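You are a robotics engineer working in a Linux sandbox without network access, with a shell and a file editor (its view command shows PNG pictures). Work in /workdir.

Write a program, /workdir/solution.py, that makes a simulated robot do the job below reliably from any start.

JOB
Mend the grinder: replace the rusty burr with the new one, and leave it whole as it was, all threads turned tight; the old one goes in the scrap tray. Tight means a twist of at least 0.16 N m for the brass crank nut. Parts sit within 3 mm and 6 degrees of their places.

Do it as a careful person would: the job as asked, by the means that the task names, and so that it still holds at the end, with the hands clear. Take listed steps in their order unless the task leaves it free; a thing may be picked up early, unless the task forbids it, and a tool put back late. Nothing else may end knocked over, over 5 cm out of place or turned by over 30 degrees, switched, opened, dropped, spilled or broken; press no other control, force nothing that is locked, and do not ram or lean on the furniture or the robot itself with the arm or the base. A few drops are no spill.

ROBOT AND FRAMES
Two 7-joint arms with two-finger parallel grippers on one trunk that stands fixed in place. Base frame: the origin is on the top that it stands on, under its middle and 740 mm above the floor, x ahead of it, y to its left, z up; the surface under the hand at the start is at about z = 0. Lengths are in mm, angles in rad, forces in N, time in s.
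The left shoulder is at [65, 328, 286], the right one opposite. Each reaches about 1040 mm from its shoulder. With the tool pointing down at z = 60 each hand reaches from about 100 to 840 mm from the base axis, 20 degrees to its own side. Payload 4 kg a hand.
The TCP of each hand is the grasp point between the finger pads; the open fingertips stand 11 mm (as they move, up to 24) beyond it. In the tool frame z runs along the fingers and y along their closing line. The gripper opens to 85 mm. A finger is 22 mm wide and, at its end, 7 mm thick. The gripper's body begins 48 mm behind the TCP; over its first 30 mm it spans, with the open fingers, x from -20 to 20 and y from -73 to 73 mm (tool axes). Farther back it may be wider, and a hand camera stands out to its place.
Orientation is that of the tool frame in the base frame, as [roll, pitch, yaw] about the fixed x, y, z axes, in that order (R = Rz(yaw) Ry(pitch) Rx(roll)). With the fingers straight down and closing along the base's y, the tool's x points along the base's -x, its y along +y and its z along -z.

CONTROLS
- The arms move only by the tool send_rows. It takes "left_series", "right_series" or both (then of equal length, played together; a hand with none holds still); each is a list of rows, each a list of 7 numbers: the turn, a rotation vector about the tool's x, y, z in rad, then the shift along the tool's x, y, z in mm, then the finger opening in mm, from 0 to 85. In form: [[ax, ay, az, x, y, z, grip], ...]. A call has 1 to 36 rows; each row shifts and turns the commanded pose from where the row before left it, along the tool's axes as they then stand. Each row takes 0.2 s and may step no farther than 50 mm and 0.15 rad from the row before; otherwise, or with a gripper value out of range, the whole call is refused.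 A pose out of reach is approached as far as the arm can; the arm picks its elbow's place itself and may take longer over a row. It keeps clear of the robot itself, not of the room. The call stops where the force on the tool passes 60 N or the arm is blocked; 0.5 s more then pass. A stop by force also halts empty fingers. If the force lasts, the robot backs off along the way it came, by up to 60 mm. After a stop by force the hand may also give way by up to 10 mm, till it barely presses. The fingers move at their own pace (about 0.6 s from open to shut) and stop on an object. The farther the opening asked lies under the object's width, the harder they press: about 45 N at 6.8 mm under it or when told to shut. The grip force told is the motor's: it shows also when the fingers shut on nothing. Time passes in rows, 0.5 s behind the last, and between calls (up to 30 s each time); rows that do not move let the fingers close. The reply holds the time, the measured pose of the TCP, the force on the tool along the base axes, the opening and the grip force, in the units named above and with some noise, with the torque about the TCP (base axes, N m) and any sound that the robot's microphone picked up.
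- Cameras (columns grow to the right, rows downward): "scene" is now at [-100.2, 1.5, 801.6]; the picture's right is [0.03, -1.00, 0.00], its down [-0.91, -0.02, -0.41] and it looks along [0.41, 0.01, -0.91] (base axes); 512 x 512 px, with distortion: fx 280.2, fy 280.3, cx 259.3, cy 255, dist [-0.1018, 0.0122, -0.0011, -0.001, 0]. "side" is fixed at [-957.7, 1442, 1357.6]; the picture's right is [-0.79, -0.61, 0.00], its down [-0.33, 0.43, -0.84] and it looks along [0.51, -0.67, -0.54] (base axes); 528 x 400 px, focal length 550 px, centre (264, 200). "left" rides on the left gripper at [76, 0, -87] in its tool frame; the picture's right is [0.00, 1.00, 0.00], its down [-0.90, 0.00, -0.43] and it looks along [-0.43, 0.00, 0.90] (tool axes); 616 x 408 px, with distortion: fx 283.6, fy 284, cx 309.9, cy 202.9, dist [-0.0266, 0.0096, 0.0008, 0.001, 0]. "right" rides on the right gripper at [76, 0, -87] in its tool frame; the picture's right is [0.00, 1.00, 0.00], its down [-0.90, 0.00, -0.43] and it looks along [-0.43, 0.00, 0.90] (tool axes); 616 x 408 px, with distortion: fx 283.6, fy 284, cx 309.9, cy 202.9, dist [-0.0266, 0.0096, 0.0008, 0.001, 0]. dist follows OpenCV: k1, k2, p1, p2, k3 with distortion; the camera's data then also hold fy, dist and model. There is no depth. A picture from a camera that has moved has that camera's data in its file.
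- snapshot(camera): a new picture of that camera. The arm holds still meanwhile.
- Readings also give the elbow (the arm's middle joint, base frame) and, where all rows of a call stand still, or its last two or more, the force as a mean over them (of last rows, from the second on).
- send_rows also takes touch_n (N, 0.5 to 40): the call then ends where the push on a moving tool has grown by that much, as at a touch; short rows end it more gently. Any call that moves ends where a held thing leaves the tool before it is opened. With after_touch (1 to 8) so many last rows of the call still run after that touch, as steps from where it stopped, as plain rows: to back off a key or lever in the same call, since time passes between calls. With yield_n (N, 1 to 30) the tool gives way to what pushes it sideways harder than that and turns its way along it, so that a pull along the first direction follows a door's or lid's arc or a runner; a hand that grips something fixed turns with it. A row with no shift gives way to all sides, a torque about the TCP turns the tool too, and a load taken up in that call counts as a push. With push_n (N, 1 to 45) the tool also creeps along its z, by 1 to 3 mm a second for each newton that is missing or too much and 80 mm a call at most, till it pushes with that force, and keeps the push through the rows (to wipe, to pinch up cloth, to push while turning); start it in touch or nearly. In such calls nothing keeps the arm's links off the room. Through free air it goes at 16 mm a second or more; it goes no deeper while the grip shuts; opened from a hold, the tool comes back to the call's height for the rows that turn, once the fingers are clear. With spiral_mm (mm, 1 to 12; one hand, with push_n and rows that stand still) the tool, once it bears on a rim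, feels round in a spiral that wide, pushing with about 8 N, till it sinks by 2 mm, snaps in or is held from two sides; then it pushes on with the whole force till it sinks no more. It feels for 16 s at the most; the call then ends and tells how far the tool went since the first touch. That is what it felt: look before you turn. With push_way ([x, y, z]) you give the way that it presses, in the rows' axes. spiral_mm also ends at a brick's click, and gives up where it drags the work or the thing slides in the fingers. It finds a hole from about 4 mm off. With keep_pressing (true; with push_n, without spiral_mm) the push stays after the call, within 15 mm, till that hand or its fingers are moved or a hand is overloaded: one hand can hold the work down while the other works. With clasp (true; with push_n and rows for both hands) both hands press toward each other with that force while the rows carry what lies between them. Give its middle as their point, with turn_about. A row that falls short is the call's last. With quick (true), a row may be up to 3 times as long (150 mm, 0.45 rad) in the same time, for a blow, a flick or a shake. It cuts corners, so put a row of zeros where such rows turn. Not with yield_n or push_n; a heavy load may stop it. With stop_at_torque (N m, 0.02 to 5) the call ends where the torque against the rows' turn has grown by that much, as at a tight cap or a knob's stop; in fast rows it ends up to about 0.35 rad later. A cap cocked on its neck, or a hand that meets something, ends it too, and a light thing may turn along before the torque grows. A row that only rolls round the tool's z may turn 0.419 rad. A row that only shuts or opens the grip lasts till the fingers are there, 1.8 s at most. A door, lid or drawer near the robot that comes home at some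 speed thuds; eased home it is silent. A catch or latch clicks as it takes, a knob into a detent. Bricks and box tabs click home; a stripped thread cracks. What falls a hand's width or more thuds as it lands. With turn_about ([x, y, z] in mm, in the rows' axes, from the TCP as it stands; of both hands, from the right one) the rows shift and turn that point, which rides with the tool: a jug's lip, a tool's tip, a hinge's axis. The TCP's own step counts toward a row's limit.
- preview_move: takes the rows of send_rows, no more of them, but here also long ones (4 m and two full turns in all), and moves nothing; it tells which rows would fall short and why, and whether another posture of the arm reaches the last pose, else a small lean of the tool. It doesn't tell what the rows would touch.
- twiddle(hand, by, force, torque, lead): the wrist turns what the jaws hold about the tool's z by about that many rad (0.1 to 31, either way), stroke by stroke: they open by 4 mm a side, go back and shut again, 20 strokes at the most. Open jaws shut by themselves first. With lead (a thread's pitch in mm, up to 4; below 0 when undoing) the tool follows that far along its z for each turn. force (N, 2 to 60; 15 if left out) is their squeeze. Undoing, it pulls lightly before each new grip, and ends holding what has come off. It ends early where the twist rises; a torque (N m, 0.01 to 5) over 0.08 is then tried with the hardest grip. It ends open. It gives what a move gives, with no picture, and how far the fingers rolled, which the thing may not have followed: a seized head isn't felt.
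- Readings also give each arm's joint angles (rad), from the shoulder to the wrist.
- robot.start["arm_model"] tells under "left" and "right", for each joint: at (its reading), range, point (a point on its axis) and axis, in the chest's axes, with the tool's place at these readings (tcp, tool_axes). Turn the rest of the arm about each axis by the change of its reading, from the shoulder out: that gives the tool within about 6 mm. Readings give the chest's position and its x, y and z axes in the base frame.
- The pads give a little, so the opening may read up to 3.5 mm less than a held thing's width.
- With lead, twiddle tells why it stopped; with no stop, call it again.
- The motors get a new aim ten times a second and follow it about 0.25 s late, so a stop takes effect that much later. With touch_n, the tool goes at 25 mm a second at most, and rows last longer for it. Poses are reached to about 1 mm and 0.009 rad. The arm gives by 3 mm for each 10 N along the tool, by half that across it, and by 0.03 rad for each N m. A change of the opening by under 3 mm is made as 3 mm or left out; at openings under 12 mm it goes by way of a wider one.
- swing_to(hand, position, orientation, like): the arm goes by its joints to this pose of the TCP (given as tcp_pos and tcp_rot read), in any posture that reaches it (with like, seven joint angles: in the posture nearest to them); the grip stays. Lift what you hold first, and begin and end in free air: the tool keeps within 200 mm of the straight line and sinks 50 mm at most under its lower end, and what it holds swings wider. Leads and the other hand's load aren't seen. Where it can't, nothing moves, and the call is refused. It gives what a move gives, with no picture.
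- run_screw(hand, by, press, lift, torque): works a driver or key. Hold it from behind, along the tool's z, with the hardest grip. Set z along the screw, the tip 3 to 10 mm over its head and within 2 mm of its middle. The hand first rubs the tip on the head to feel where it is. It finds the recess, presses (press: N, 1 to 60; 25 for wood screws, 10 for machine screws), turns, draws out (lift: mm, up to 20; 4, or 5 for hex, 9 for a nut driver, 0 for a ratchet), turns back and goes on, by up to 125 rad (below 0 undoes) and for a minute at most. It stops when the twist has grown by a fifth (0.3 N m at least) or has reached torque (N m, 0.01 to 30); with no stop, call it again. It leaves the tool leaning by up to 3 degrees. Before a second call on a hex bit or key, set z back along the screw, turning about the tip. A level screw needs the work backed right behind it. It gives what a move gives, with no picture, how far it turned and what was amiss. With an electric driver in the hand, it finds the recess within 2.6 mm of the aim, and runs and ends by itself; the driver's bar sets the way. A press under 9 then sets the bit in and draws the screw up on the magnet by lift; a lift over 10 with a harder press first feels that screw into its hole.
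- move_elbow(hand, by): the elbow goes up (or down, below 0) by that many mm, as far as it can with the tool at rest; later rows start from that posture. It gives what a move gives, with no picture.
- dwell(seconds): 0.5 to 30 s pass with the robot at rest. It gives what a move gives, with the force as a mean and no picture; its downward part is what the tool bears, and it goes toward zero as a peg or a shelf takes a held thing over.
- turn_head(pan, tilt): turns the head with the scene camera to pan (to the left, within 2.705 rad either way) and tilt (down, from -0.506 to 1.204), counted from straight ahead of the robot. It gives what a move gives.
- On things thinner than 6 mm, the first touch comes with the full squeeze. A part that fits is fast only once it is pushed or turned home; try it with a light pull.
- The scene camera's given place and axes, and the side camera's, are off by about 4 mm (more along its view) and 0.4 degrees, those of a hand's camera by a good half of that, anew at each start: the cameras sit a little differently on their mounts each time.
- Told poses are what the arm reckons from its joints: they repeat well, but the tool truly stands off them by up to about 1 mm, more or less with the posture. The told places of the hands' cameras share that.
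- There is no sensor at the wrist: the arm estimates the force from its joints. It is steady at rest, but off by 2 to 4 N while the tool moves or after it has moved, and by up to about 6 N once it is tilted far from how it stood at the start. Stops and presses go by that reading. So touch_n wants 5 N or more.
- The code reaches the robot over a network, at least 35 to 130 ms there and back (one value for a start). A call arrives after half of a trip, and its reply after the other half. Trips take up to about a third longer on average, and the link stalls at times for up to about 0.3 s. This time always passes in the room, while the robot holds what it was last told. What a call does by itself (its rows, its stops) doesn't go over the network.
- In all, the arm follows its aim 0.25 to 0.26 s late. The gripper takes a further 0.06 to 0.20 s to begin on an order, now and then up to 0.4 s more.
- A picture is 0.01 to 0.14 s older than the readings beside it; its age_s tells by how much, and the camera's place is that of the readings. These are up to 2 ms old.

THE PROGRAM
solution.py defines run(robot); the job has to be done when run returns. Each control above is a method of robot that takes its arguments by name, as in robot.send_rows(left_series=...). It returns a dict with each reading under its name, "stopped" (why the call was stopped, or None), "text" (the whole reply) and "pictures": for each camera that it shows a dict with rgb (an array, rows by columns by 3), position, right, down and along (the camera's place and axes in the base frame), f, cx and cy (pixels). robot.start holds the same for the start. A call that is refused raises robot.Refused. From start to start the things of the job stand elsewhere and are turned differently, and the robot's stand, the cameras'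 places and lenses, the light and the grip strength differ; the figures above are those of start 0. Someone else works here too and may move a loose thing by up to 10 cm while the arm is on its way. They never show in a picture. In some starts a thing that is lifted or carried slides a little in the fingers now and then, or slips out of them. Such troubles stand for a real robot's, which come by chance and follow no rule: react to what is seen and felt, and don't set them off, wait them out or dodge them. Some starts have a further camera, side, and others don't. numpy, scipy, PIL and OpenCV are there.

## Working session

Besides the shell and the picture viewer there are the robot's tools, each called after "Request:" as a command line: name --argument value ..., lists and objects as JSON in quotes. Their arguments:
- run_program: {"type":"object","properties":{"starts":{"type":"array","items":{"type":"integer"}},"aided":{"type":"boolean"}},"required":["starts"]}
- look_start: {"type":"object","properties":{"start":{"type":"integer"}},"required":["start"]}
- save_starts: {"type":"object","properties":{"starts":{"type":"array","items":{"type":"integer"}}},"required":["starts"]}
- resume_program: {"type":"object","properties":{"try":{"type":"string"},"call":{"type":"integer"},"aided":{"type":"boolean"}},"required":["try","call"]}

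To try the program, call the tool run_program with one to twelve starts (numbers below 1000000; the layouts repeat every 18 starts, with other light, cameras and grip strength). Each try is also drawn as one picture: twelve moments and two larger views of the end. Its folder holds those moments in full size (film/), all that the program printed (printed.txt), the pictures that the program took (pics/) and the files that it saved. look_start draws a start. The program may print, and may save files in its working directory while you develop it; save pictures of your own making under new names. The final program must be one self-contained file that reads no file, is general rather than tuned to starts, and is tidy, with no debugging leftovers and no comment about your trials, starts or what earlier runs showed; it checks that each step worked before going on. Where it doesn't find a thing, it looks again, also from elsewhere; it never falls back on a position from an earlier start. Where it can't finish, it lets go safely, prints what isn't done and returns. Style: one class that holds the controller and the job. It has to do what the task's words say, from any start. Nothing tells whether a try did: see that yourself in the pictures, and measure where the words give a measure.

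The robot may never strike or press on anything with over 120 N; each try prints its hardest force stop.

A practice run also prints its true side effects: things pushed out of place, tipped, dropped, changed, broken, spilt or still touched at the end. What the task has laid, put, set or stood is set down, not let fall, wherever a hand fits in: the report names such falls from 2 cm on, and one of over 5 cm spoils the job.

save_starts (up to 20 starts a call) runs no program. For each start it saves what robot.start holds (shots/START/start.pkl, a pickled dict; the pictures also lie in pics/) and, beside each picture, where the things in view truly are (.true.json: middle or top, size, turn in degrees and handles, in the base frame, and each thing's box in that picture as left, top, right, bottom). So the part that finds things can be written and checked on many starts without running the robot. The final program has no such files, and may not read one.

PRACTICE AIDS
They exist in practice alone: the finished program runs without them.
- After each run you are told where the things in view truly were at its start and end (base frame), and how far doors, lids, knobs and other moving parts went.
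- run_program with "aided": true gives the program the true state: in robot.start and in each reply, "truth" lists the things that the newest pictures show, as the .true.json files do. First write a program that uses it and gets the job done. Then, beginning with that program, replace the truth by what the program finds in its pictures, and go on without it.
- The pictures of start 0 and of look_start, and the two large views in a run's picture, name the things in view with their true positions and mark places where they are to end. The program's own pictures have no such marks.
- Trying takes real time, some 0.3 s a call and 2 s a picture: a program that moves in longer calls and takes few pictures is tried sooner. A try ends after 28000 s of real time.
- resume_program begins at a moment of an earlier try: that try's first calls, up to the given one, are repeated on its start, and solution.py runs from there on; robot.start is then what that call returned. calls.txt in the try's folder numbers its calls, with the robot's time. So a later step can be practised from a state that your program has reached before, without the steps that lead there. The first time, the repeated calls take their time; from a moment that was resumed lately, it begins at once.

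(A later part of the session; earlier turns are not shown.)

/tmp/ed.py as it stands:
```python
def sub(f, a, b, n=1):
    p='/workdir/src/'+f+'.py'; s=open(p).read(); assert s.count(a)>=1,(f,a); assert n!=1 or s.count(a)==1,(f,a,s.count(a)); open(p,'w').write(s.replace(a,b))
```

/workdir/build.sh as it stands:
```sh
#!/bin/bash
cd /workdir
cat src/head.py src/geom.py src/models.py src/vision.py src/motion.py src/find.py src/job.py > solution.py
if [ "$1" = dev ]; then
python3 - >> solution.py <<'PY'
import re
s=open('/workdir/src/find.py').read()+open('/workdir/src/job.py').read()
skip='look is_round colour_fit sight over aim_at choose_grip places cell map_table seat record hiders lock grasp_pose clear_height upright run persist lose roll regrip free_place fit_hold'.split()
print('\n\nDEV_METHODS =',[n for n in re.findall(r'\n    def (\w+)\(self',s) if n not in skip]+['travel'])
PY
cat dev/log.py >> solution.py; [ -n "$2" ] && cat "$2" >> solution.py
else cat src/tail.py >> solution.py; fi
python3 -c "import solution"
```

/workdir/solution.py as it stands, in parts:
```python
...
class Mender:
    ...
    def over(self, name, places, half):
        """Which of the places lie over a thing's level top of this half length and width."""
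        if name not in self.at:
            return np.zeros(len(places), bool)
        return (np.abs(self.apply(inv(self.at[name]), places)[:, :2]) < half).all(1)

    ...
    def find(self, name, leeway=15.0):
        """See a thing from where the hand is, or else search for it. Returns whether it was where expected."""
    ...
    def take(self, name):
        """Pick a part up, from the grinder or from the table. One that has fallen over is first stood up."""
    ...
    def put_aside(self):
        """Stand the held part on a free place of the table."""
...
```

```bash
cd /workdir; cat src/motion.py
```

```text
    # ------------------------------------------------------------------ the arm

    def call(self, control, **arguments):
        reply = getattr(self.robot, control)(**arguments)
        self.readings.update(reply)
        return reply

    def reading(self, name):
        return np.array(self.readings[f'{self.hand}_{name}'], float)

    def tool(self, hand=None):
        hand = hand or self.hand
        turn = Rotation.from_euler('xyz', self.readings[hand + '_tcp_rot']).as_rotvec()
        return self.pose(self.readings[hand + '_tcp_pos'], turn)

    def chain(self, hand, angles):
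        """The joints' places and the tool's pose at these joint angles."""
        model = self.robot.start['arm_model'][hand]
        frame = self.pose(self.readings['chest position'])
        frame[:3, :3] = np.transpose(self.readings['chest axes'])
        joints = []
        for point, axis, angle in zip(np.array(model['point']), np.array(model['axis']), np.subtract(angles, model['at'])):
            joints.append(self.apply(frame, point))
            frame = frame @ self.pose(point, self.unit(axis) * angle) @ self.pose(-point)
        tool = self.pose(model['tcp'])
        tool[:3, :3] = np.transpose(model['tool_axes'])
        return joints, frame @ tool

    def rest(self, hand):
        """Swing an arm, elbow up, to where it hides little of the table."""
        goal = self.chain(hand, self.REST)[1]
        for _ in range(2):
            try:
                self.call('swing_to', hand=hand, position=goal[:3, 3].tolist(), like=self.REST,
                          orientation=Rotation.from_matrix(goal[:3, :3]).as_euler('xyz').tolist())
                break
            except self.robot.Refused:
                self.call('move_elbow', hand=hand, by=200)
        if hand == self.hand:
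            self.aim = self.tool()

    @staticmethod
    def between(start, goal):
        """The turn and the shift, in start's own axes, that lead to goal."""
        step = inv(start) @ goal
        return Rotation.from_matrix(step[:3, :3]).as_rotvec(), step[:3, 3]

    def rows(self, path, step, turn_step=0.145):
        """The rows that lead from the present aim through these poses, and the pose after each row."""
        rows, poses = [], [self.aim]
        for goal in path:
            start, (turn, shift) = poses[-1], self.between(poses[-1], goal)
            rolling = norm([*shift, *turn[:2]]) < 1e-7
            count = int(np.ceil(max(norm(shift) / step, norm(turn) / max(turn_step, 0.41 * rolling), 1)))
            for share in np.arange(1, count + 1) / count:
                poses.append(start @ self.pose(shift * share, turn * share))
                rows.append(np.r_[(*self.between(*poses[-2:]), self.opening)].round(6).tolist())
        return rows, poses[1:]

    def reachable(self, path):
        """Whether the arm could follow this path all the way."""
        path = [path[0], *path[1:-2:1 + len(path) // 30], *path[-2:]]
        reply = self.robot.preview_move(**{self.hand + '_series': self.rows(path, 900.0, 3.0)[0]})
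        return 'hand would fall short' not in reply['text']

    def follow(self, path, step=30.0, **options):
        """Move the tool through these poses. Returns whether it was stopped on the way.

        Half of what the tool then lacks is made up in the next move, unless the grinder holds it back.
        """
        rows, poses = self.rows(path, step)
        share = 0.0 if self.held in self.fitted else 0.5
        for first in range(0, len(rows), 36):
            reply = self.call('send_rows', **{self.hand + '_series': rows[first:first + 36]}, **options)
            goal = poses[:first + 36][-1]
            turn, shift = self.between(goal, self.tool())
            short = norm(shift) > (6 if share else 9) or norm(turn) > 0.05
            self.aim = self.tool() if reply['stopped'] or short else goal @ self.pose(shift * share, turn * share)
            self.check_width()
            if reply['stopped']:
                return True
            if short:
                raise self.Setback('the arm fell short of its aim')
        return False

    def move(self, path, step=30.0, **options):
        if self.follow(path, step, **options):
            raise self.Setback('the hand met something on its way')

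    def raised(self, pose, by):
        return self.pose(by * UP) @ pose

    def jaws(self, opening):
        self.opening = float(opening)
        self.call('send_rows', **{self.hand + '_series': [[0.0] * 6 + [self.opening]]})

    def check_width(self):
        if self.held:
            self.at[self.held] = self.tool() @ self.hold
            if self.reading('gripper_width') < self.grip.width - 4.5:
                self.lose(self.held, 'has slipped out of the fingers')

    def centre(self, goal, point):
        """Go to a tool pose until this point of the tool, by the readings, is over its aim."""
        for _ in range(5):
            self.move([goal], 6.0)
            if norm((self.apply(self.tool(), point) - self.apply(goal, point))[:2]) < 0.35:
                break

    # ------------------------------------------------------------------ planning

    def posture(self, tools):
        """For tool poses taken with the elbow up: their strain, the wrist's roll, the elbows and wrists."""
        wrists = tools[:, :3, 3] - self.HAND * tools[:, :3, 2]
        span = norm(wrists - self.shoulder, axis=1, keepdims=True)
        line = (wrists - self.shoulder) / span
        above = self.unit(UP - line * line[:, 2:])
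        along = np.clip((self.UPPER_ARM ** 2 - self.FOREARM ** 2 + span ** 2) / (2 * span), 0, self.UPPER_ARM)
        elbows = self.shoulder + along * line + np.sqrt(self.UPPER_ARM ** 2 - along ** 2) * above
        forearm = self.unit(wrists - elbows)
        local = np.einsum('nij,ni->nj', tools[:, :3, :3], forearm)
        bend = np.arccos(np.clip(local[:, 2], -1, 1))
        under = (np.cross(np.cross(above, line), forearm) * tools[:, :3, 2]).sum(1)
        excess = [(span[:, 0] - 690) / 15, (320 - span[:, 0]) / 25, (0.65 - bend) / 0.12, (bend - 1.8) / 0.08, (0.15 - under) / 0.12]
        return (np.maximum(excess, 0) ** 2).sum(0), np.arctan2(local[:, 1], local[:, 0]), elbows, wrists

    def distance(self, points, skip=()):
        """About how far the points are from the nearest known thing."""
        nearest = np.full(points.shape[:-1], 1000.0)
        for name, pose in self.at.items():
            if name not in skip and name != self.held:
                local = self.apply(inv(pose), points)
                for faces in self.shapes[name].faces:
                    nearest = np.minimum(nearest, (local @ faces[:, :3].T + faces[:, 3]).max(-1))
        return nearest

    def crowding(self, tools, skip=(), load=True):
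        """A cost for each tool pose that grows as the hand, the forearm or the load come near a thing."""
        balls = self.HAND_BALLS
        if self.held and load:
            corners = self.apply(self.hold, np.vstack([solid[::6] for solid in self.shapes[self.held].bulk]))
            balls = np.vstack([balls, np.column_stack([corners, np.full(len(corners), 3.0)])])
        _, _, elbows, wrists = self.posture(tools)
        points = np.einsum('nij,bj->nbi', tools[:, :3, :3], balls[:, :3]) + tools[:, None, :3, 3]
        forearm = wrists[:, None] + (elbows - wrists)[:, None] * np.array([[0.3], [0.6], [1.0]])
        gap = (self.distance(np.concatenate([points, forearm], 1), skip) - np.r_[balls[:, 3], 55, 55, 60]).min(1)
        return (np.maximum(35 - gap, 0) / 10) ** 2

    def unease(self, tools, skip=()):
        """How poorly each tool pose suits for work.

        That takes in strain, roll, crowding, a wrist beyond the table, and likeness to poses that gave trouble.
        """
        strain, roll, _, wrists = self.posture(tools)
        beyond = [max(0, 60 - cv2.pointPolygonTest(self.table, (x, y), True)) / 60 for x, y, _ in wrists]
        cost = strain + 0.25 * roll ** 2 + self.crowding(tools, skip, load=False) + np.square(beyond)
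        for pose in self.awkward:
            near = norm(tools[:, :2, 3] - pose[:2, 3], axis=1) < 60
            cost += 6 * near * self.ramp((tools[:, :3, :3] * pose[:3, :3]).sum((1, 2)), 2, 3)
        return cost

    def best_yaw(self, place, hold, rise, skip=(), extra=None, swing=0.0):
        """The upright pose at a place whose tool pose, hold in its frame, suits best there and rise above.

        extra gives a further cost for each yaw; swing is the room wanted for turning to either side.
        """
        yaws = np.arange(36) * np.pi / 18
        poses = np.array([self.pose(place, yaw * UP) for yaw in yaws])
        cost = self.unease(poses @ hold, skip) + self.unease(self.raised(poses @ hold, rise), skip)
        if extra:
            cost += extra(yaws)
        return poses[maximum_filter1d(cost, 1 + 2 * round(swing / yaws[1]), mode='wrap').argmin()]

    def split(self, tool):
        """A tool's attitude as a yaw about the vertical, followed by a lean about a level axis."""
        axis = np.cross(-UP, tool[:3, 2])
        lean = self.unit(axis) * np.arctan2(norm(axis), -tool[2, 2])
        return self.yaw_of(self.pose(turn=-lean) @ tool @ DOWN), lean

    def routes(self, goal):
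        """Ways up, across and down to a tool pose, at several heights and either way round, the best first."""
        start = self.aim
        (yaw, lean), (end_yaw, end_lean) = self.split(start), self.split(goal)
        lowest = min(max(start[2, 3], goal[2, 3]), self.CLEAR)
        side = np.sign(self.shoulder[1])
        rolled = -side * self.reading('joint angles')[6]
        routes = []
        for sweep in self.wrap(end_yaw - yaw) + 2 * np.pi * np.arange(-1, 2):
            count = max(norm(goal[:2, 3] - start[:2, 3]) / 30, abs(sweep) / 0.14, norm(end_lean - lean) / 0.1)
            level = np.array([self.pose((start[:3, 3] + share * (goal[:3, 3] - start[:3, 3])) * [1, 1, 0],
                                        lean + share * (end_lean - lean))
                              @ self.pose(turn=(yaw + share * sweep) * UP) @ DOWN
                              for share in np.linspace(0, 1, 2 + int(count))])
            for height in [lowest] + [z for z in (140, 190, 240, 270, 300, 350, 400) if z > lowest]:
                across = self.raised(level, height)
                strain, roll, _, _ = self.posture(across)
                roll = np.unwrap(roll)
                roll = np.abs(roll + 2 * np.pi * np.round((rolled - roll[0]) / (2 * np.pi)) + 0.12 * side)
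                wound = max(roll.max() - max(np.pi, roll[0]), 0)
                cost = strain.max() + 2 * self.crowding(across).max() + 300 * wound + height / 200 + abs(sweep) / 10
                routes.append((cost, [*across, goal]))
        routes.sort(key=lambda route: route[0])
        return [route for cost, route in routes[:5] if cost < routes[0][0] + 12]

    def travel(self, goal):
        """Go to a tool pose by the best way that the arm can follow; it feels its way down."""
        self.goal = goal
        for route in self.routes(goal):
            if self.reachable(route):
                break
        else:
            raise self.NoWay('the arm finds no way to its aim')
        self.move([*route[:-1], self.raised(goal, max(min(route[-2][2, 3], self.CLEAR) - goal[2, 3], 0))], 32.0)
        self.mind_elbow()
        if self.aim[2, 3] > goal[2, 3] + 3:
            self.move([goal], 10.0, touch_n=12)

    def mind_elbow(self):
        _, roll, elbows, _ = self.posture(self.tool()[None])
        sunk = elbows[0, 2] - self.reading('elbow')[2]
        if sunk > 60 and abs(roll[0]) < 2.4:
            self.call('move_elbow', hand=self.hand, by=float(sunk))
            self.aim = self.tool()
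            self.check_width()
```

```bash
cd /workdir; cat src/find.py
```

```text
    # ------------------------------------------------------------------ finding things

    def look(self):
        picture = self.call('snapshot', camera=self.hand)['pictures'][self.hand]
        return self.develop(picture, self.tool(), self.reading('gripper_width'))

    def places(self, step):
        """Places all over the table."""
        low, high = self.table.min((0, 1)), self.table.max((0, 1))
        places = self.grid(np.arange(low[0], high[0], step), np.arange(low[1], high[1], step), [0])
        return places[self.pick(self.inland, self.cell(places)) > 10]

    @staticmethod
    def cell(places):
        """The column and row of places in the maps of the table."""
        return (places[..., 1::-1] + [900, 0]) / 10

    def map_table(self, view):
        """The table's outline, and maps of the distance from it and from anything that isn't bare wood."""
        cells = self.grid(np.arange(0, 1400, 10), np.arange(-900, 900, 10), [0])
        wood = (self.pick(view.maps['wood'], self.project(view, cells)) > 0.5).reshape(140, 180).astype(np.uint8)
        wood = cv2.morphologyEx(cv2.medianBlur(wood, 3), cv2.MORPH_OPEN, np.ones((5, 5)))
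        count, labels, stats, _ = cv2.connectedComponentsWithStats(wood)
        if count < 2:
            raise self.Failed('no table is in sight')
        wood = labels == 1 + stats[1:, cv2.CC_STAT_AREA].argmax()
        self.table = cv2.convexHull(cells[wood.ravel(), :2].astype(np.float32))
        inside = cv2.fillConvexPoly(np.zeros(wood.shape, np.uint8), np.rint(self.cell(self.table[:, 0])).astype(np.int32), 1)
        self.bare, self.inland = (10 * cv2.distanceTransform(np.pad(image.astype(np.uint8), 1), cv2.DIST_L2, 5)[1:-1, 1:-1]
                                  for image in (wood, inside))

    def survey(self, names, pan=0.0, tilt=1.0):
        """Look for these things with the head's camera. Returns those that it found."""
        self.call('turn_head', pan=pan, tilt=tilt)
        view = self.develop(self.call('snapshot', camera='scene')['pictures']['scene'])
        if self.table is None:
            self.map_table(view)
        found = []
        for name in names:
            step, least = {'leaflet': (20, 0.3), 'body': (10, 0.25), 'tray': (14, 0.35)}.get(name, (6, 0.4))
            clear = self.mask(view, [other for other in ('leaflet', 'body') if other in self.at and other != name != 'leaflet'])
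            pose, score = self.spot(view, name, self.places(step), step, clear)
            if score > least:
                if name == 'leaflet':
                    poses = [pose @ self.pose((x, 0, 0), yaw * UP) for x in (-50, 0, 50) for yaw in (-0.04, 0, 0.04)]
                    pose = self.shift_onto_edges(view, name, poses, 30, clear)
                self.record(name, pose)
                found.append(name)
        return found

    def seat(self, name):
        """A part's pose on the grinder."""
        return self.at['body'] @ self.pose(self.SEAT[name] * UP, (self.crank_yaw or 0.0) * (name == 'crank') * UP)

    def record(self, name, pose):
        """Note where a thing is; what sits on the grinder goes with it."""
        if name == 'body' and name in self.at:
            quarters = np.round(self.wrap(self.yaw_of(self.at[name]) - self.yaw_of(pose)) / (np.pi / 2))
            pose = pose @ self.pose(turn=quarters * np.pi / 2 * UP)
        self.at[name] = pose
        if name == 'body':
            self.at.update({part: pose @ place for part, place in self.fitted.items()})

    def hiders(self, view, name):
        """The things that may stand in front of this one, or be taken for it: all but those just behind it."""
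        if name == 'body':
            return [self.held] if self.held else []
        others = [other for other in self.at if other not in (name, 'tray', 'idle hand')]
        if name == 'tray':
            return [other for other in others if other != 'old burr']
        if name not in self.at:
            return others
        place = self.at[name][:3, 3]
        away = self.unit((place - view.camera[:3, 3]) * [1, 1, 0])
        corners = {other: self.apply(self.at[other], np.vstack(self.shapes[other].bulk)) - place for other in others}
        return [other for other in others if (corners[other] @ away).min() < 0 or norm(corners[other], axis=1).min() > 90]

    def lock(self, view, name, poses, reach, clear):
        """Fit a standing thing's outline, starting near these poses. Returns its pose and the share that fits."""
        pose = self.shift_onto_edges(view, name, poses, reach, clear)
        height = 3.0 if self.crank_yaw is None else 0.6
        if name == 'body':
            for _ in range(2):
                pose, share = self.refine(view, name, pose, [3, 3, height, 1e-4, 1e-4, 0.04], clear)
                clear = clear * self.mask(view, self.fitted, pose @ inv(self.at['body']))
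            return pose, share
        return self.refine(view, name, pose, [3, 3, height, 1e-4, 1e-4, 1e-4 if self.is_round(name) else 0.05], clear)

    def is_round(self, name):
        return len(self.shapes[name].yaws) == 1

    def sight(self, view, name, places, clear):
        """Find a thing among the places by its colours, and then fit its outline."""
        pose, score = self.spot(view, name, places, 5.0, clear)
        if score < 0.08:
            return pose, 0.0
        turns = np.arange(-4, 5) * 0.05 if name in ('tray', 'crank') else self.shapes[name].yaws
        reach = 12 if name in ('body', 'tray', 'hopper', *self.fallen) else 8
        return self.lock(view, name, [pose @ self.pose(turn=turn * UP) for turn in turns], reach, clear)

    def over(self, name, places, half):
        """Which of the places lie over a thing's level top of this half length and width."""
        if name not in self.at:
            return np.zeros(len(places), bool)
        return (np.abs(self.apply(inv(self.at[name]), places)[:, :2]) < half).all(1)

    def identify(self, view, name, places, pose, share):
        """Look for a better fit than this of a fallen part: any way up, on the table, in the tray or on the grinder."""
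        in_tray, on_plate = self.over('tray', places, (58, 43)), self.over('body', places, 60)
        best = (share, self.shapes[name], pose)
        for height, chosen in ((0.0, ~(in_tray | on_plate)), (self.TRAY_FLOOR, in_tray), (self.PLATE, on_plate)):
            clear = self.mask(view, [other for other in self.hiders(view, name) if other != 'body' or height < self.PLATE])
            for shape in self.lies[name]:
                self.shapes[name] = shape
                pose, share = self.sight(view, name, places[chosen] + height * UP, clear)
                if share > best[0]:
                    best = (share, shape, pose)
        share, self.shapes[name], pose = best
        return pose, share

    def locate(self, view, name, reach=140.0):
        """Find the grinder, or a loose thing, within reach of where it was. Returns whether it was seen."""
        clear = self.mask(view, self.hiders(view, name))
        places = self.places(7 if name in ('body', 'tray') else 4)
        pose, share = None, 0.0
        if name in self.at:
            places = places[norm(places[:, :2] - self.at[name][:2, 3], axis=1) < reach]
            pose, share = self.lock(view, name, [self.at[name]], 4, clear)
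        if name in self.fallen:
            pose, share = self.identify(view, name, places, pose, share)
        elif share < 0.55 or share < 0.8 and self.colour_fit(view, name, pose, clear) < 0.1:
            pose, share = self.sight(view, name, places, clear)
        if share > 0.5:
            self.record(name, pose)
        return share > 0.5

    def colour_fit(self, view, name, pose, clear, first=None):
        return self.likeness(view, name, pose[None, :3, 3], self.yaw_of(pose), clear, first)[0]

    def on_shaft(self, view, name):
        """Find a part on the shaft, at its seat or above it. Returns whether it was seen."""
        clear = self.mask(view, ['nut'] if 'nut' in self.fitted and name != 'nut' else [])
        seat = self.at['body'] @ self.pose(self.SEAT[name] * UP)
        if name == 'crank':
            poses = [seat @ self.pose(turn=yaw * UP) @ self.pose(turn=(0, 0.07, 0)) for yaw in np.arange(120) * np.pi / 60]
            spread = [0.5, 0.5, 0.3, 0.01, 0.05, 0.05]
        elif name in ('nut', 'hopper'):
            poses, spread = [self.raised(seat, height) for height in np.arange(0, 15, 1.5)], [0.5, 0.5, 2, 0.01, 0.01, 1e-4]
        else:
            poses, spread = [seat], [0.5, 0.5, 0.2, 1e-4, 1e-4, 1e-4]
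        pose, share = self.refine(view, name, self.shift_onto_edges(view, name, poses, 0.7, clear), spread, clear)
        colour = self.colour_fit(view, name, pose, clear, first=1)
        if share < (0.68 if name == 'hopper' else 0.5) or colour < 0.3 and share < 0.7:
            return False
        pose[:2, 3] = seat[:2, 3]
        self.at[name], self.fitted[name] = pose, inv(self.at['body']) @ pose
        self.fallen.discard(name)
        return True

    def overlook(self, place, height=270.0):
        """Look down on a place from this height, the hand leaning where it has to."""
        holds = [self.pose(height * UP, (0, lean, 0)) @ DOWN for lean in (0.0, 0.35, 0.675)]
        tools = np.array([self.best_yaw(place * [1, 1, 0], hold, 0) @ hold for hold in holds])
        self.travel(tools[(self.unease(tools) + [0, 0.5, 1]).argmin()])
        return self.look()

    def glance(self, name, place):
        """Look for a thing from above a place, if the arm gets there."""
        try:
            return self.locate(self.overlook(place), name, np.inf)
        except self.NoWay:
            return False

    def search(self, name):
        """Look for a thing from above its last place, then from the head, then all over the table."""
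        if name in self.at and self.glance(name, self.at[name][:3, 3]):
            return
        if not self.held:
            self.travel(self.chain(self.hand, self.REST)[1])
            if self.survey([name]) and self.glance(name, self.at[name][:3, 3]):
                return
        places = self.places(170)
        places = places[(np.abs(norm(places[:, :2] - self.shoulder[:2], axis=1) - 510) < 300)
                        & (self.distance(places + 300 * UP) > 90) & (self.pick(self.inland, self.cell(places)) > 60)]
        while len(places):
            nearest = norm(places[:, :2] - self.aim[:2, 3], axis=1).argmin()
            if self.glance(name, places[nearest]):
                return
            places = np.delete(places, nearest, 0)
        raise self.Failed(f'the {name} is nowhere to be seen')

    def find(self, name, leeway=15.0):
        """See a thing from where the hand is, or else search for it. Returns whether it was where expected."""
        before, shape, view = self.at[name], self.shapes[name], self.look()
        watched = 'body' if name in self.fitted else name
        if not self.locate(view, watched):
            self.search(watched)
            return False
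        if name in self.fitted and not self.on_shaft(view, name):
            self.lose(name, 'is not on the shaft')
        turn, shift = self.between(before, self.at[name])
        return self.shapes[name] is shape and norm(shift) < leeway and (norm(turn) < 0.2 or self.is_round(name))

    def lose(self, name, how):
        """Note that a part has to be looked for, below its last place."""
        self.lost, self.held = name, None
        self.fitted.pop(name, None)
        self.fallen.add(name)
        self.shapes[name] = self.lies[name][0]
        self.at[name] = self.pose(self.at[name][:3, 3] * [1, 1, 0])
        raise self.Setback(f'the {name} {how}')

    def seek(self, name):
        """Look for a lost part, first on the shaft if it was lost near the grinder."""
        if norm(self.at[name][:2, 3] - self.at['body'][:2, 3]) < 60:
            view = self.overlook(self.at['body'][:3, 3], 235)
            if self.locate(view, 'body') and self.on_shaft(view, name):
                return
        self.search(name)

    def calibrate(self):
        """Find how the hand's camera sits on its mount, from views of the grinder as the hand rolls above it."""
        self.search('body')
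        view = self.overlook(self.at['body'][:3, 3])
        views, seen = [], []
        yaw = self.split(self.aim)[0] - self.posture(self.aim[None])[1][0]
        for roll in (None, -1.9, 0.0, 1.9):
            if roll is not None:
                self.travel(self.pose(self.at['body'][:3, 3] + 235 * UP, (yaw + roll) * UP) @ DOWN)
                view = self.look()
            before = self.at['body']
            if not self.locate(view, 'body') or norm(self.at['body'][:2, 3] - before[:2, 3]) > 14:
                raise self.Setback('the grinder is not where it was')
            body = self.at['body']
            sightings = [(view, 'body', self.mask(view, self.fitted)), (view, 'nut', view.clear)]
            x, _ = self.fit(sightings, [3, 3, 3, 0.006, 0.006, 0.03], lambda x: [
                body @ self.pose(x[:3], x[3:]) @ self.pose(z * UP) for z in (0, self.SEAT['nut'])])
            views.append(view)
            seen.append(inv(view.camera) @ body @ self.pose(x[:3], x[3:]))
        marks = np.vstack([self.grid([-48, 48], [-48, 48], [72]), [self.SHAFT_TOP * UP] * 3])
        spread = np.array([3, 3, 3, 0.005, 0.005, 0.005, 9, 9, 1, 0.1])
        upright = self.pose(body[:3, 3] * [1, 1, 0], self.yaw_of(body) * UP)

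        def unpack(x):
            x = x * spread
            return self.pose(x[:3], x[3:6]), upright @ self.pose(x[6:9], x[9] * UP)

        def misses(x):
            mount, body = unpack(x)
            return np.ravel([self.apply(view.told @ mount @ pose, marks) - self.apply(body, marks) for view, pose in zip(views, seen)])

        x = least_squares(lambda x: np.r_[misses(x) / 0.6, x], np.zeros(10)).x
        if misses(x).std() > 0.9:
            raise self.Setback('the views of the grinder do not agree')
        self.mount, body = unpack(x)
        self.record('body', body)
        view = views[0]
        view.camera = view.told @ self.mount
        if not self.on_shaft(view, 'crank'):
            raise self.Setback('the crank is not to be seen on the grinder')
        self.crank_yaw = self.yaw_of(self.fitted['crank'])

    def fit_hold(self, view, pose, spread):
        """The held part's pose from its edges; spread bounds its shifts and turns at the fingertips."""
        tips = view.tool @ self.pose(15 * UP)
        x, shares = self.fit([(view, self.held, view.clear)], spread, lambda x: [tips @ self.pose(x[:3], x[3:]) @ inv(tips) @ pose])
        return tips @ self.pose(x[:3], x[3:]) @ inv(tips) @ pose, shares[0]

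    def measure_hold(self, view):
        """See how the part sits in the fingers: as deep as it did, unless it has clearly slid."""
        name, expected = self.held, view.tool @ self.hold
        across, along = view.tool[:3, 0], view.tool[:3, 2]
        near = self.shift_onto_edges(view, name, [expected], 3.5, view.clear, np.array([across, 0.2 * view.tool[:3, 1]]))
        far = self.shift_onto_edges(view, name, [self.pose(2 * along) @ expected], 6, view.clear, np.array([0.5 * across, along]))
        pose, share = self.fit_hold(view, near, [1.5, 0.7, 0.2, 0.002, 0.01, 0.002])
        slid, better = self.fit_hold(view, far, [1.5, 0.7, 2.0, 0.002, 0.02, 0.002])
        if name != 'crank' and abs((slid[:3, 3] - expected[:3, 3]) @ along + 0.8) > 2.2 and better > share + 0.1:
            pose = slid
        if max(share, better) < 0.4:
            raise self.Setback(f'the {name} does not sit in the fingers as it should')
        self.hold = inv(view.tool) @ pose
        self.at[name] = pose
```

```bash
cd /workdir; cat src/job.py src/tail.py; cat dev/log.py; cat dev/sum.sh
```

```text
    # ------------------------------------------------------------------ handling parts

    def grasp_pose(self, grip):
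        """The tool's pose in the frame of the part that it grasps."""
        return self.pose(grip.tcp, (0, grip.lean, 0)) @ self.pose(turn=grip.yaw * UP) @ DOWN

    def clear_height(self, name):
        """How high a part's foot has to be for it and the fingers to be clear of the grinder."""
        return self.SHAFT_TOP + (26 if name in ('nut', 'crank') else 14)

    def choose_grip(self, name, skip):
        """The grip for a part as it lies: its first one, unless another suits the arm far better."""
        grips = self.shapes[name].grips
        tools = np.array([self.at[name] @ self.grasp_pose(grip) for grip in grips])
        return grips[(self.unease(tools, skip) + 3 * (np.arange(len(grips)) > 0)).argmin()]

    def aim_at(self, name, yaw):
        """The tool's pose for the chosen grip of a part; a round part is taken as if it stood at this yaw."""
        pose, grasp = self.at[name], self.grasp_pose(self.grip)
        level = self.pose(pose[:3, 3], (yaw if self.is_round(name) else self.yaw_of(pose)) * UP)
        if name != 'crank':
            self.at[name] = level
        elif name in self.fitted:
            return self.raised(level @ grasp, grasp[0, 3] * pose[2, 0] - 1.5)
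        return level @ grasp

    def approach(self, name):
        """Bring the open fingers round a part, on the grinder or on the table."""
        on_grinder = name in self.fitted
        skip = [name] + ['body', *self.fitted] * on_grinder
        if name not in self.at:
            self.search(name)
        for _ in range(5):
            self.grip = self.choose_grip(name, skip)
            if self.opening != self.grip.wide:
                self.jaws(self.grip.wide)
            place, grasp = self.at[name][:3, 3], self.grasp_pose(self.grip)
            rise = max(225 - place[2] - grasp[2, 3], 40) if on_grinder else 70
            yaw = self.yaw_of(self.best_yaw(place, grasp, rise, skip, swing=np.pi / 2 * (name == 'nut' and on_grinder)))
            self.travel(self.raised(self.aim_at(name, yaw), rise))
            if self.find(name):
                goal = self.aim_at(name, yaw)
                self.move([self.raised(goal, rise)])
                self.move([self.raised(goal, 20)], 10.0, touch_n=8)
                self.centre(self.raised(goal, 18), np.zeros(3))
                if on_grinder or self.find(name, 2.5):
                    break
        else:
            raise self.Setback(f'the {name} does not stay in its place')
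        self.aim_at(name, yaw)
        if self.follow([goal], 3.0, touch_n=7) and self.tool()[2, 3] > goal[2, 3] + 2:
            raise self.Setback(f'the fingers met something above the {name}')

    def close_on(self, name, opening=None):
        self.jaws(opening or self.grip.shut)
        if abs(self.reading('gripper_width') - self.grip.width) > 2.5:
            self.jaws(self.grip.wide)
            raise self.Setback(f'the fingers did not close on the {name}')
        self.held, self.hold = name, inv(self.tool()) @ self.at[name]
        self.hold[1, 3] = 0.0

    def upright(self, place=None):
        """The tool pose that holds the part upright, with its foot at this place or where it is."""
        pose = self.aim @ self.hold
        return self.pose(pose[:3, 3] if place is None else place, self.yaw_of(pose) * UP) @ inv(self.hold)

    def draw_off(self):
        """Lift the held part straight up the shaft."""
        name, start = self.held, (self.aim @ self.hold)[:3, 3]
        self.move([self.upright(start + 0.5 * UP)], 3.0)
        for _ in range(4):
            if not self.follow([self.upright([*start[:2], self.clear_height(name)])], 5.0, touch_n=12):
                del self.fitted[name]
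                return
            self.follow([self.upright([*start[:2], self.at[name][2, 3] - 1])], 2.0, touch_n=8)
        self.follow([self.upright(start)], 3.0, touch_n=8)
        raise self.Setback(f'the {name} sticks on the shaft')

    def take(self, name):
        """Pick a part up, from the grinder or from the table. One that has fallen over is first stood up."""
        for _ in range(8):
            if self.held and name in self.fallen:
                self.put_aside()
            if self.held:
                return
            self.approach(name)
            if name == 'nut' and name in self.fitted:
                self.unscrew()
            else:
                self.close_on(name)
            if self.grip is not self.GRIPS[name]:
                self.move([self.raised(self.aim, 80)], 12.0)
                self.hold = self.hold @ self.shapes[name].lie @ inv(self.grip.then.lie)
                self.shapes[name] = self.grip.then
                continue
            self.fallen.discard(name)
            if name in self.fitted:
                self.draw_off()
            else:
                self.move([self.raised(self.aim, 45)], 12.0)
            self.measure_hold(self.look())
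        raise self.Setback(f'the {name} does not stay upright')

    def let_go(self, name, opening=None):
        """Open the fingers and draw them up."""
        self.held = None
        self.jaws(opening or self.grip.wide)
        height = 225 if name in self.fitted else self.aim[2, 3] + 70
        self.move([self.raised(self.aim, max(height - self.aim[2, 3], 30))], 10.0, touch_n=10)

    def set_down(self, pose, opening=None):
        """Stand the held part at this pose, by touch."""
        name, goal = self.held, pose @ inv(self.hold)
        self.move([self.raised(goal, 14)], 10.0, touch_n=8)
        for force in (6, 9):
            touched = self.follow([self.raised(goal, -8)], 2.0, touch_n=force)
            if touched and self.at[name][2, 3] < pose[2, 3] + 5:
                self.at[name] = pose
                return self.let_go(name, opening)
        raise self.Setback(f'the {name} did not come to rest at the height expected')

    def free_place(self, name):
        """A bare place for a part, near the grinder but clear of everything and far from the table's edges."""
        places = self.places(15)
        cells = self.cell(places)
        size = {'crank': 55, 'hopper': 30}.get(name, 20)
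        room = self.distance(places + 10 * UP) - size
        cost = (np.maximum(85 - room, 0) / 20) ** 2 + (np.maximum(size + 20 - self.pick(self.bare, cells), 0) / 8) ** 2
        cost += (np.maximum(160 - self.pick(self.inland, cells), 0) / 40) ** 2
        cost += norm(places - self.at['body'][:3, 3], axis=1) / 120
        from_trunk = np.min([norm(places + share * (self.shoulder * [1, 1, 0] - places), axis=1) for share in (0, 0.2, 0.4)], 0)
        cost += (np.maximum(230 - from_trunk, 0) / 25) ** 2
        for height in (40, self.CLEAR):
            cost += self.posture(np.array([self.pose(place + height * UP) @ DOWN for place in places]))[0]
        for height in (300, 450, 600):
            cost += (np.maximum(150 - self.distance(places + height * UP), 0) / 25) ** 2
        waiting = 'new burr' in self.at and 'new burr' not in (*self.fitted, name)
        for pose in self.awkward + ([self.at['new burr']] if waiting else []):
            cost += (np.maximum(170 - norm(places[:, :2] - pose[:2, 3], axis=1), 0) / 40) ** 2
        return places[cost.argmin()]

    def put_aside(self):
        """Stand the held part on a free place of the table."""
        name, shape = self.held, self.shapes[self.held]
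        place, corners = self.free_place(name), np.vstack(shape.solids)
        middle = self.pose((corners.min(0) + corners.max(0)) * [-0.5, -0.5, 0])

        def next_grip(yaws):
            poses = np.array([self.pose(place, yaw * UP) for yaw in yaws])
            return self.unease(poses @ middle @ self.grasp_pose(shape.grips[0]), [name]) * (not self.is_round(name))

        pose = self.best_yaw(place, middle @ inv(self.hold), 60, extra=next_grip) @ middle
        self.travel(self.raised(pose @ inv(self.hold), 50))
        self.set_down(pose)
        self.find(name)

    def scrap(self):
        """Stand the held burr in the tray."""
        if 'tray' not in self.at:
            self.search('tray')
        for _ in range(5):
            tray = self.at['tray']
            pose = self.best_yaw(tray[:3, 3] + self.TRAY_FLOOR * UP, inv(self.hold), 110, ['tray'],
                                 lambda yaws: 3 * np.cos(yaws - self.yaw_of(tray)) ** 2)
            self.travel(self.raised(pose @ inv(self.hold), 110))
            if self.find('tray'):
                pose = self.pose([*self.at['tray'][:2, 3], self.TRAY_FLOOR], self.yaw_of(pose) * UP) @ self.pose((-6, 0, 0))
                self.move([self.raised(pose @ inv(self.hold), rise) for rise in (110, 50)], 10.0, touch_n=10)
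                if self.find('tray', 5.0):
                    break
        else:
            raise self.Setback('the tray does not stay in its place')
        self.set_down(pose, 52)
        self.find('old burr')
        if not self.over('tray', self.at['old burr'][None, :3, 3], (46, 31))[0]:
            raise self.Setback('the old burr is not in the tray')

    def slide_on(self):
        """Put the held part on the shaft and push it down to its seat; the nut goes as far as the thread."""
        name = self.held
        high, entry = self.clear_height(name), self.ENTRY[name]
        home = self.SEAT[name] + {'nut': 11, 'hopper': 3}.get(name, 6)
        for _ in range(4):
            pose = self.seat(name)
            if name != 'crank':
                pose = self.best_yaw(pose[:3, 3], inv(self.hold), high - pose[2, 3], ['body', *self.fitted],
                                     swing=np.pi / 2 * (name == 'nut'))
            self.travel(self.raised(pose, high - pose[2, 3]) @ inv(self.hold))
            if self.find('body'):
                break
        else:
            raise self.Setback('the grinder does not stay in its place')
        yaw = self.yaw_of(self.seat(name) if name == 'crank' else pose)

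        def tool_at(height, offset=(0, 0)):
            return self.pose(self.at['body'][:3, 3] + height * UP, yaw * UP) @ self.pose((*offset, 0)) @ inv(self.hold)

        for attempt, offset in enumerate([(0, 0), (0, 0), (0.8, 0), (-0.8, 0), (0, 0.8), (0, -0.8), (1.6, 0), (-1.6, 0)]):
            if attempt % 2 == 0:
                self.move([tool_at(entry + 8 if attempt else high)], 6.0)
                view = self.look()
                self.measure_hold(view)
                if not self.locate(view, 'body', 30):
                    raise self.Setback('the grinder is not where it was')
            self.move([tool_at(entry + 8, offset)], 8.0, touch_n=10)
            self.centre(tool_at(entry + 3, offset), self.hold[:3, 3])
            for force in (6, 10):
                self.follow([tool_at(self.SEAT[name] - 5, offset)], 3.0, touch_n=force)
                height = self.at[name][2, 3] - self.at['body'][2, 3]
                if height < home or height > entry - 3:
                    break
            if height < home:
                self.fitted[name] = inv(self.at['body']) @ self.seat(name)
                return
            self.follow([self.raised(self.aim, entry + 4 - height)], 4.0, touch_n=15)
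        raise self.Setback(f'the {name} does not go on')

    def settle_crank(self):
        """Let go of the crank with its hub caught on the shaft's shoulder, where it sags least."""
        for tilt in (0.03, 0.03, 0.015, 0.0, 0.015):
            if not self.held:
                self.approach('crank')
                self.close_on('crank')
                level = self.seat('crank') @ inv(self.hold)
                self.move([self.raised(level, 2), self.raised(level, 11)], 3.0)
                self.follow([self.raised(level, -5)], 3.0, touch_n=6)
            top = self.pose(12.7 * UP)
            start, hand = self.aim @ self.hold @ top, inv(self.hold @ top)
            for motion in ([(0, 0, 0)], [(4, tilt, 0)], [(4, tilt, yaw) for yaw in (0.05, -0.05, 0.03, 0)], [(1, tilt + 0.015, 0)]):
                self.move([start @ self.pose((2, 0, -press), (0, nod, yaw)) @ hand for press, nod, yaw in motion], 1.0)
            self.let_go('crank')
            self.find('crank')
            turn = self.between(self.seat('crank'), self.at['crank'])[0]
            if turn[1] < 0.054 and abs(turn[2]) < 0.04:
                return

    # ------------------------------------------------------------------ the nut

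    def roll(self, angle, press=0.0):
        """Push the hand ahead by press, and roll it about its own axis; an angle above zero tightens."""
        start = self.aim @ self.pose(press * UP)
        self.move([start @ self.pose(turn=share * angle * UP) for share in (0, 0.5, 1)])

    def regrip(self, middle, lead, turns):
        """Open the fingers and roll them to a yaw, lead from the middle one, round the nut that is turns off its seat."""
        self.held = None
        self.jaws(38)
        self.roll(self.wrap(self.split(self.aim)[0] - middle) - lead)
        self.at['nut'] = self.pose(self.seat('nut')[:3, 3] + turns * self.PITCH * UP, (middle + lead) * UP)
        self.move([self.at['nut'] @ self.grasp_pose(self.grip)])

    def comes_off(self):
        """Pull at the held nut, by less than the grinder weighs. Returns whether it followed."""
        start, height = self.aim, self.tool()[2, 3]
        self.move([self.raised(start, 5)], 2.0)
        if self.tool()[2, 3] > height + 2.2:
            return True
        self.move([start])
        return False

    def unscrew(self):
        """Turn the nut, half a turn a stroke, until it has come off its thread and is held."""
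        middle = self.split(self.aim)[0]
        loose = (self.at['nut'][2, 3] - self.seat('nut')[2, 3]) / self.PITCH
        for turns in np.arange(np.clip(np.floor(loose - 1), 0, self.TURNS), self.TURNS + 4, 0.5):
            self.regrip(middle, -np.pi / 2, min(turns, self.TURNS + 0.5))
            self.close_on('nut')
            self.roll(-np.pi)
            if turns >= self.TURNS and self.comes_off():
                return
        raise self.Setback('the nut does not come off')

    def twist(self):
        """Turn the nut on by one of its flats, with a firm grip. Returns the highest twist that it bore.

        The torque reading varies with the joint angles, so that of the same turn with open jaws is taken off.
        """
        start, torques = self.aim, np.zeros((2, 9))
        for gripping in (0, 1):
            if gripping:
                self.move([start])
                self.close_on('nut')
            for step in range(9):
                self.move([start @ self.pose(turn=0.065 * (step + 1) * UP)])
                torques[gripping, step] = self.reading('torque')[2]
        return np.convolve(torques[1] - torques[0], [0.5, 0.5], 'valid').max()

    def screw_on(self):
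        """Turn the nut, which is held on the start of its thread, down until it is tight."""
        middle = self.split(self.aim)[0]
        self.roll(np.pi / 2)
        for turns in np.arange(self.TURNS - 0.25, -4, -0.5):
            self.regrip(middle, np.pi / 2, max(turns, 0))
            self.close_on('nut', 27)
            self.roll(np.pi / 2 if 0 < turns < 0.5 else np.pi, 1.0)
            if turns < 0.5:
                self.regrip(middle, 0.0, 0.0)
                if self.twist() >= self.TIGHT + 0.06:
                    return self.let_go('nut')
        raise self.Setback('the nut does not become tight')

    # ------------------------------------------------------------------ the job

    def prepare(self):
        """Get both arms out of the way, find the things and choose the arm on the leaflet's open side."""
        for hand in ('left', 'right'):
            self.rest(hand)
        missing = ['leaflet', 'body', 'tray', 'new burr']
        for pan, tilt in ((0.0, 1.0), (0.35, 0.9), (-0.35, 0.9)):
            if missing:
                found = self.survey(missing, pan, tilt)
                missing = [name for name in missing if name not in found]
        side = self.at['body'][1, 3] if 'body' in self.at else 0.0
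        self.hand, idle = ('left', 'right') if side > (self.at['leaflet'][1, 3] if 'leaflet' in self.at else 0) else ('right', 'left')
        self.shoulder = self.chain(self.hand, self.REST)[0][1]
        self.at['idle hand'] = self.tool(idle)
        self.aim = self.goal = self.tool()

    def remove(self, name):
        self.take(name)
        self.scrap() if name == 'old burr' else self.put_aside()

    def install(self, name):
        self.take(name)
        self.slide_on()
        if name == 'crank':
            return self.settle_crank()
        if name == 'nut':
            self.screw_on()
        else:
            self.let_go(name)
        self.find(name)
        turn, shift = self.between(self.seat(name), self.at[name])
        if shift[2] > 2.6 or norm(turn[:2]) > 0.07:
            raise self.Setback(f'the {name} is not down on its seat')

    def recover(self):
        """Get the hand into free air after a setback, and find what was lost."""
        self.aim = self.tool()
        if self.held in self.fitted:
            self.let_go(self.held)
        if not self.held:
            self.jaws(min(self.reading('gripper_width') + 12, 85))
        self.follow([self.raised(self.aim, max(240 - self.aim[2, 3], 0))], 8.0, touch_n=15)
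        if self.lost:
            self.jaws(85)
            self.seek(self.lost)
            self.lost = None

    def persist(self, action, *arguments):
        for attempt in range(10):
            try:
                if attempt:
                    self.recover()
                return action(*arguments)
            except self.Setback as setback:
                trouble = str(setback)
                print(f'Setback: {trouble}.')
                self.awkward.append(self.goal)
        raise self.Failed(trouble)

    def withdraw(self):
        """Set down what is still held, and take the hand out of the way."""
        self.lost = None
        self.recover()
        if self.held:
            self.put_aside()
        self.travel(self.chain(self.hand, self.REST)[1])

    def run(self):
        steps = [('finding the grinder', self.calibrate)]
        steps += [(f'taking off the {name}', self.remove, name) for name in ('nut', 'crank', 'hopper', 'old burr')]
        steps += [(f'fitting the {name}', self.install, name) for name in ('new burr', 'hopper', 'crank', 'nut')]
        try:
            self.prepare()
            while steps:
                self.persist(*steps[0][1:])
                steps.pop(0)
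            print('The grinder is mended.')
        except (self.Failed, self.robot.Refused) as failure:
            print(f'Stopped: {failure}. Not done: {", ".join(step[0] for step in steps)}.')
        try:
            if self.hand:
                self.persist(self.withdraw)
        except (self.Failed, self.robot.Refused) as failure:
            print(f'The hand stays where it is: {failure}.')


def run(robot):
    Mender(robot).run()


import pickle, time, traceback
NAMES = {'body': 'spice grinder body', 'tray': 'scrap tray', 'new burr': 'new burr', 'leaflet': 'spice grinder leaflet', 'nut': 'brass crank nut', 'crank': 'grinder crank', 'hopper': 'copper hopper', 'old burr': 'rusty burr'}
MID = {'body': (0, 0, 86), 'tray': (0, 0, 11), 'new burr': (0, 0, 11), 'old burr': (0, 0, 11), 'leaflet': (0, 0, 133), 'nut': (0, 0, 7.5), 'crank': (36, 0, 20), 'hopper': (0, 0, 33)}
np.set_printoptions(precision=1, suppress=True, linewidth=250)


class Dev(Mender):
    def __init__(s, robot):
        s.f = open('log.txt', 'w', buffering=1); s.n = 0; s.depth = 0; s.truth = {}; s.calls = 0
        super().__init__(robot)
    def say(s, *a): print('%6.1f' % s.readings['time_s'], ' ' * s.depth, *a, file=s.f)
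    def var(s, n): return [x is s.shapes[n] for x in s.lies[n]].index(True) if n in s.lies else ''
    def off(s, n, pose=None):
        t = s.truth.get(NAMES.get(n)); pose = s.at.get(n) if pose is None else pose
        if not t or pose is None: return ''
        return 'est-true %s tilt %s' % (s.apply(pose @ s.shapes[n].lie, MID[n]) - t['centre'], t['tilt'])
    def call(s, control, **kw):
        r = super().call(control, **kw); s.calls += 1
        for o in r.get('truth') or []:
            if 'centre' in o:
                old = s.truth.get(o['name'])
                if old and norm(np.subtract(old['centre'], o['centre'])) > 1.8 and NAMES.get(s.held) != o['name'] and not (control == 'twiddle' and 'nut' in o['name']): s.say('!! MOVED', o['name'], old['centre'], '->', o['centre'], o['yaw'], o['tilt'])
                s.truth[o['name']] = o
        if s.held and control != 'snapshot' and NAMES[s.held] in s.truth and any(o['name'] == NAMES[s.held] for o in r.get('truth') or []):
            t = s.truth[NAMES[s.held]]; rel = s.apply(inv(s.tool()), t['centre']); old = getattr(s, 'rel', None)
            if old and old[0] == s.held and norm(rel - old[1]) > 2.3: s.say('!! SLID', s.held, old[1], '->', rel, 'true', t['centre'], t['yaw'], t['tilt'])
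            s.rel = (s.held, rel)
        elif not s.held: s.rel = None
        extra = [l for l in r['text'].split('\n') if not l.startswith(('left_', 'right_', 'chest', 'head', 'time', 'taken', 'right joints', 'left joints', 'truth')) and l.strip()]
        if s.hand and control != 'snapshot':
            k = {a: (len(b) if 'series' in a else b) for a, b in kw.items() if a not in ('hand', 'position', 'orientation', 'like')}
            s.say('#%d' % s.calls, control[:7], *k.values(), s.reading('tcp_pos'), 'w', s.reading('gripper_width'), 'F', s.reading('ft_force'), 'q', s.reading('joint angles'), 'ez', int(s.reading('elbow')[2]), s.off(s.held, s.tool() @ s.hold) if s.held else '', '; '.join(extra)[:200])
        elif control == 'snapshot':
            p = list(r['pictures'].values())[0]; s.n += 1
            state = dict(variants={n: s.var(n) for n in s.lies}, fallen=set(s.fallen), at=dict(s.at), held=s.held, hold=s.hold, fitted=dict(s.fitted), mount=s.mount, wood=s.wood, crank_yaw=s.crank_yaw, hand=s.hand, truth=dict(s.truth),
                         tool=s.tool() if s.hand else None, width=s.reading('gripper_width') if s.hand else None, table=s.table, inland=s.inland, bare=s.bare, shoulder=s.shoulder)
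            p = dict(p); p['rgb'] = cv2.imencode('.png', p['rgb'])[1]
            pickle.dump((p, state), open('v_%03d.pkl' % s.n, 'wb')); s.say('#%d' % s.calls, 'PIC', s.n)
        return r
    def refine(s, view, name, pose, spread, clear):
        T, sh = super().refine(view, name, pose, spread, clear); s.say('refine', name, s.var(name), 'share %.2f' % sh, T[:3, 3], 'tilt %.1f' % np.degrees(np.arccos(min(T[2, 2], 1))), s.off(name, T)); return T, sh
    def fit_hold(s, view, pose, spread):
        T, sh = super().fit_hold(view, pose, spread); s.say('fit_hold', 'share %.2f' % sh, (inv(view.tool) @ T)[:3, 3], 'tilt %.1f' % np.degrees(np.arccos(min(T[2, 2], 1))), s.off(s.held, T)); return T, sh
    def reachable(s, path):
        ok = super().reachable(path)
        if not ok:
            p = [path[0], *path[1:-2:1 + len(path) // 30], *path[-2:]]
            s.say('! unreachable', path[0][:3, 3], path[-1][:3, 3], 'z', path[-1][:3, 2].round(2).tolist(), len(p), s.robot.preview_move(**{s.hand + '_series': s.rows(p, 900.0, 3.0)[0]})['text'][29:160])
        return ok
    def spot(s, view, name, *a):
        T, sc = super().spot(view, name, *a)
        if sc > 0: s.say('spot', name, s.var(name), 'score %.2f' % sc, T[:3, 3], s.off(name, T))
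        return T, sc


def wrap_method(name):
    inner = getattr(Mender, name)
    def method(s, *a, **k):
        s.say('>', name, *[x for x in a if isinstance(x, (str, float, int))]); s.depth += 1
        try:
            r = inner(s, *a, **k)
            if isinstance(r, (bool, float, np.bool_, str, list)): s.say('=', r)
            if name == 'identify': s.say('IDENT', a[1], '%.2f' % r[1], 'variant', s.var(a[1]), s.off(a[1], r[0]) if r[1] else '')
            if name == 'close_on' and s.grip is not s.GRIPS[a[0]]: s.say('GRIP', s.grip.lean, s.grip.yaw)
            if name == 'calibrate': s.say('mount', s.mount[:3, 3], Rotation.from_matrix(s.mount[:3, :3]).as_rotvec() * 1000, 'crank', np.degrees(s.crank_yaw), s.off('body'), s.off('crank'))
            return r
        except (Mender.Setback, Mender.Failed) as e:
            if not hasattr(e, 'told'): e.told = 1; s.say('!! RAISED', type(e).__name__, e)
            raise
        finally: s.depth -= 1
    setattr(Dev, name, method)


for _n in DEV_METHODS: wrap_method(_n)


def run(robot):
    m = Dev(robot)
    try: m.run()
    except Exception as e: print('EXC', repr(e)); m.say('!! EXC', traceback.format_exc())
    for o in m.truth.values(): m.say('END', o['name'], o['centre'], o['yaw'], o['tilt'])
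#!/bin/bash
# usage: sum.sh run
for d in /workdir/runs/$1_*; do echo "== $(basename $d) $(tail -n 1 $d/log.txt | cut -c1-7)s $(tr '\n' ' ' < $d/printed.txt | cut -c1-400)"
grep -e '!! SLID' -e '!! EXC' -e 'unreachable' $d/log.txt | sed 's/  */ /g' | cut -c1-150 | head -n 8
grep END $d/log.txt | grep -v leaflet | sed -e 's/.*END //' -e 's/\.0//g' -e 's/spice grinder //' -e 's/grinder //' -e 's/copper //' -e 's/brass crank //' -e 's/scrap //' | tr '\n' ';'; echo; done
```

```bash
cd /workdir; cp dev/ed.py /tmp/ed.py; cat dev/ed.py; python3 - <<'E'
import sys; sys.path.insert(0,'/tmp')
from ed import sub
sub('job', """    def scrap(self):
        \"\"\"Stand the held burr in the tray.\"\"\"
        if 'tray' not in self.at:
""", """    def scrapped(self):
        loose = 'old burr' not in (self.held, *self.fitted)
        return loose and self.over('tray', self.at['old burr'][None, :3, 3], (46, 31))[0]

    def scrap(self):
        \"\"\"Take the old burr and stand it in the tray, unless it is seen to lie there.\"\"\"
        if self.scrapped() and self.find('tray') and self.scrapped():
            return
        self.take('old burr')
        if 'tray' not in self.at:
""")
sub('job', """        if not self.over('tray', self.at['old burr'][None, :3, 3], (46, 31))[0]:
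""", """        if not self.scrapped():
""")
sub('job', """        self.scrap() if name == 'old burr' else self.put_aside()
""", """        self.put_aside()
""")
sub('job', """('nut', 'crank', 'hopper', 'old burr')]
        steps += [(f'fitting""", """('nut', 'crank', 'hopper')]
        steps += [('scrapping the old burr', self.scrap)]
        steps += [(f'fitting""")
E
sed -i 's/skip=.look is_round/skip='"'"'scrapped look is_round/' build.sh; ./build.sh dev; grep -n "scrapp" solution.py | head
```

```text
def sub(f, a, b, n=1):
    p='/workdir/src/'+f+'.py'; s=open(p).read(); assert s.count(a)>=1,(f,a); assert n!=1 or s.count(a)==1,(f,a,s.count(a)); open(p,'w').write(s.replace(a,b))
1111:    def scrapped(self):
1117:        if self.scrapped() and self.find('tray') and self.scrapped():
1136:        if not self.scrapped():
1334:        steps += [('scrapping the old burr', self.scrap)]
```

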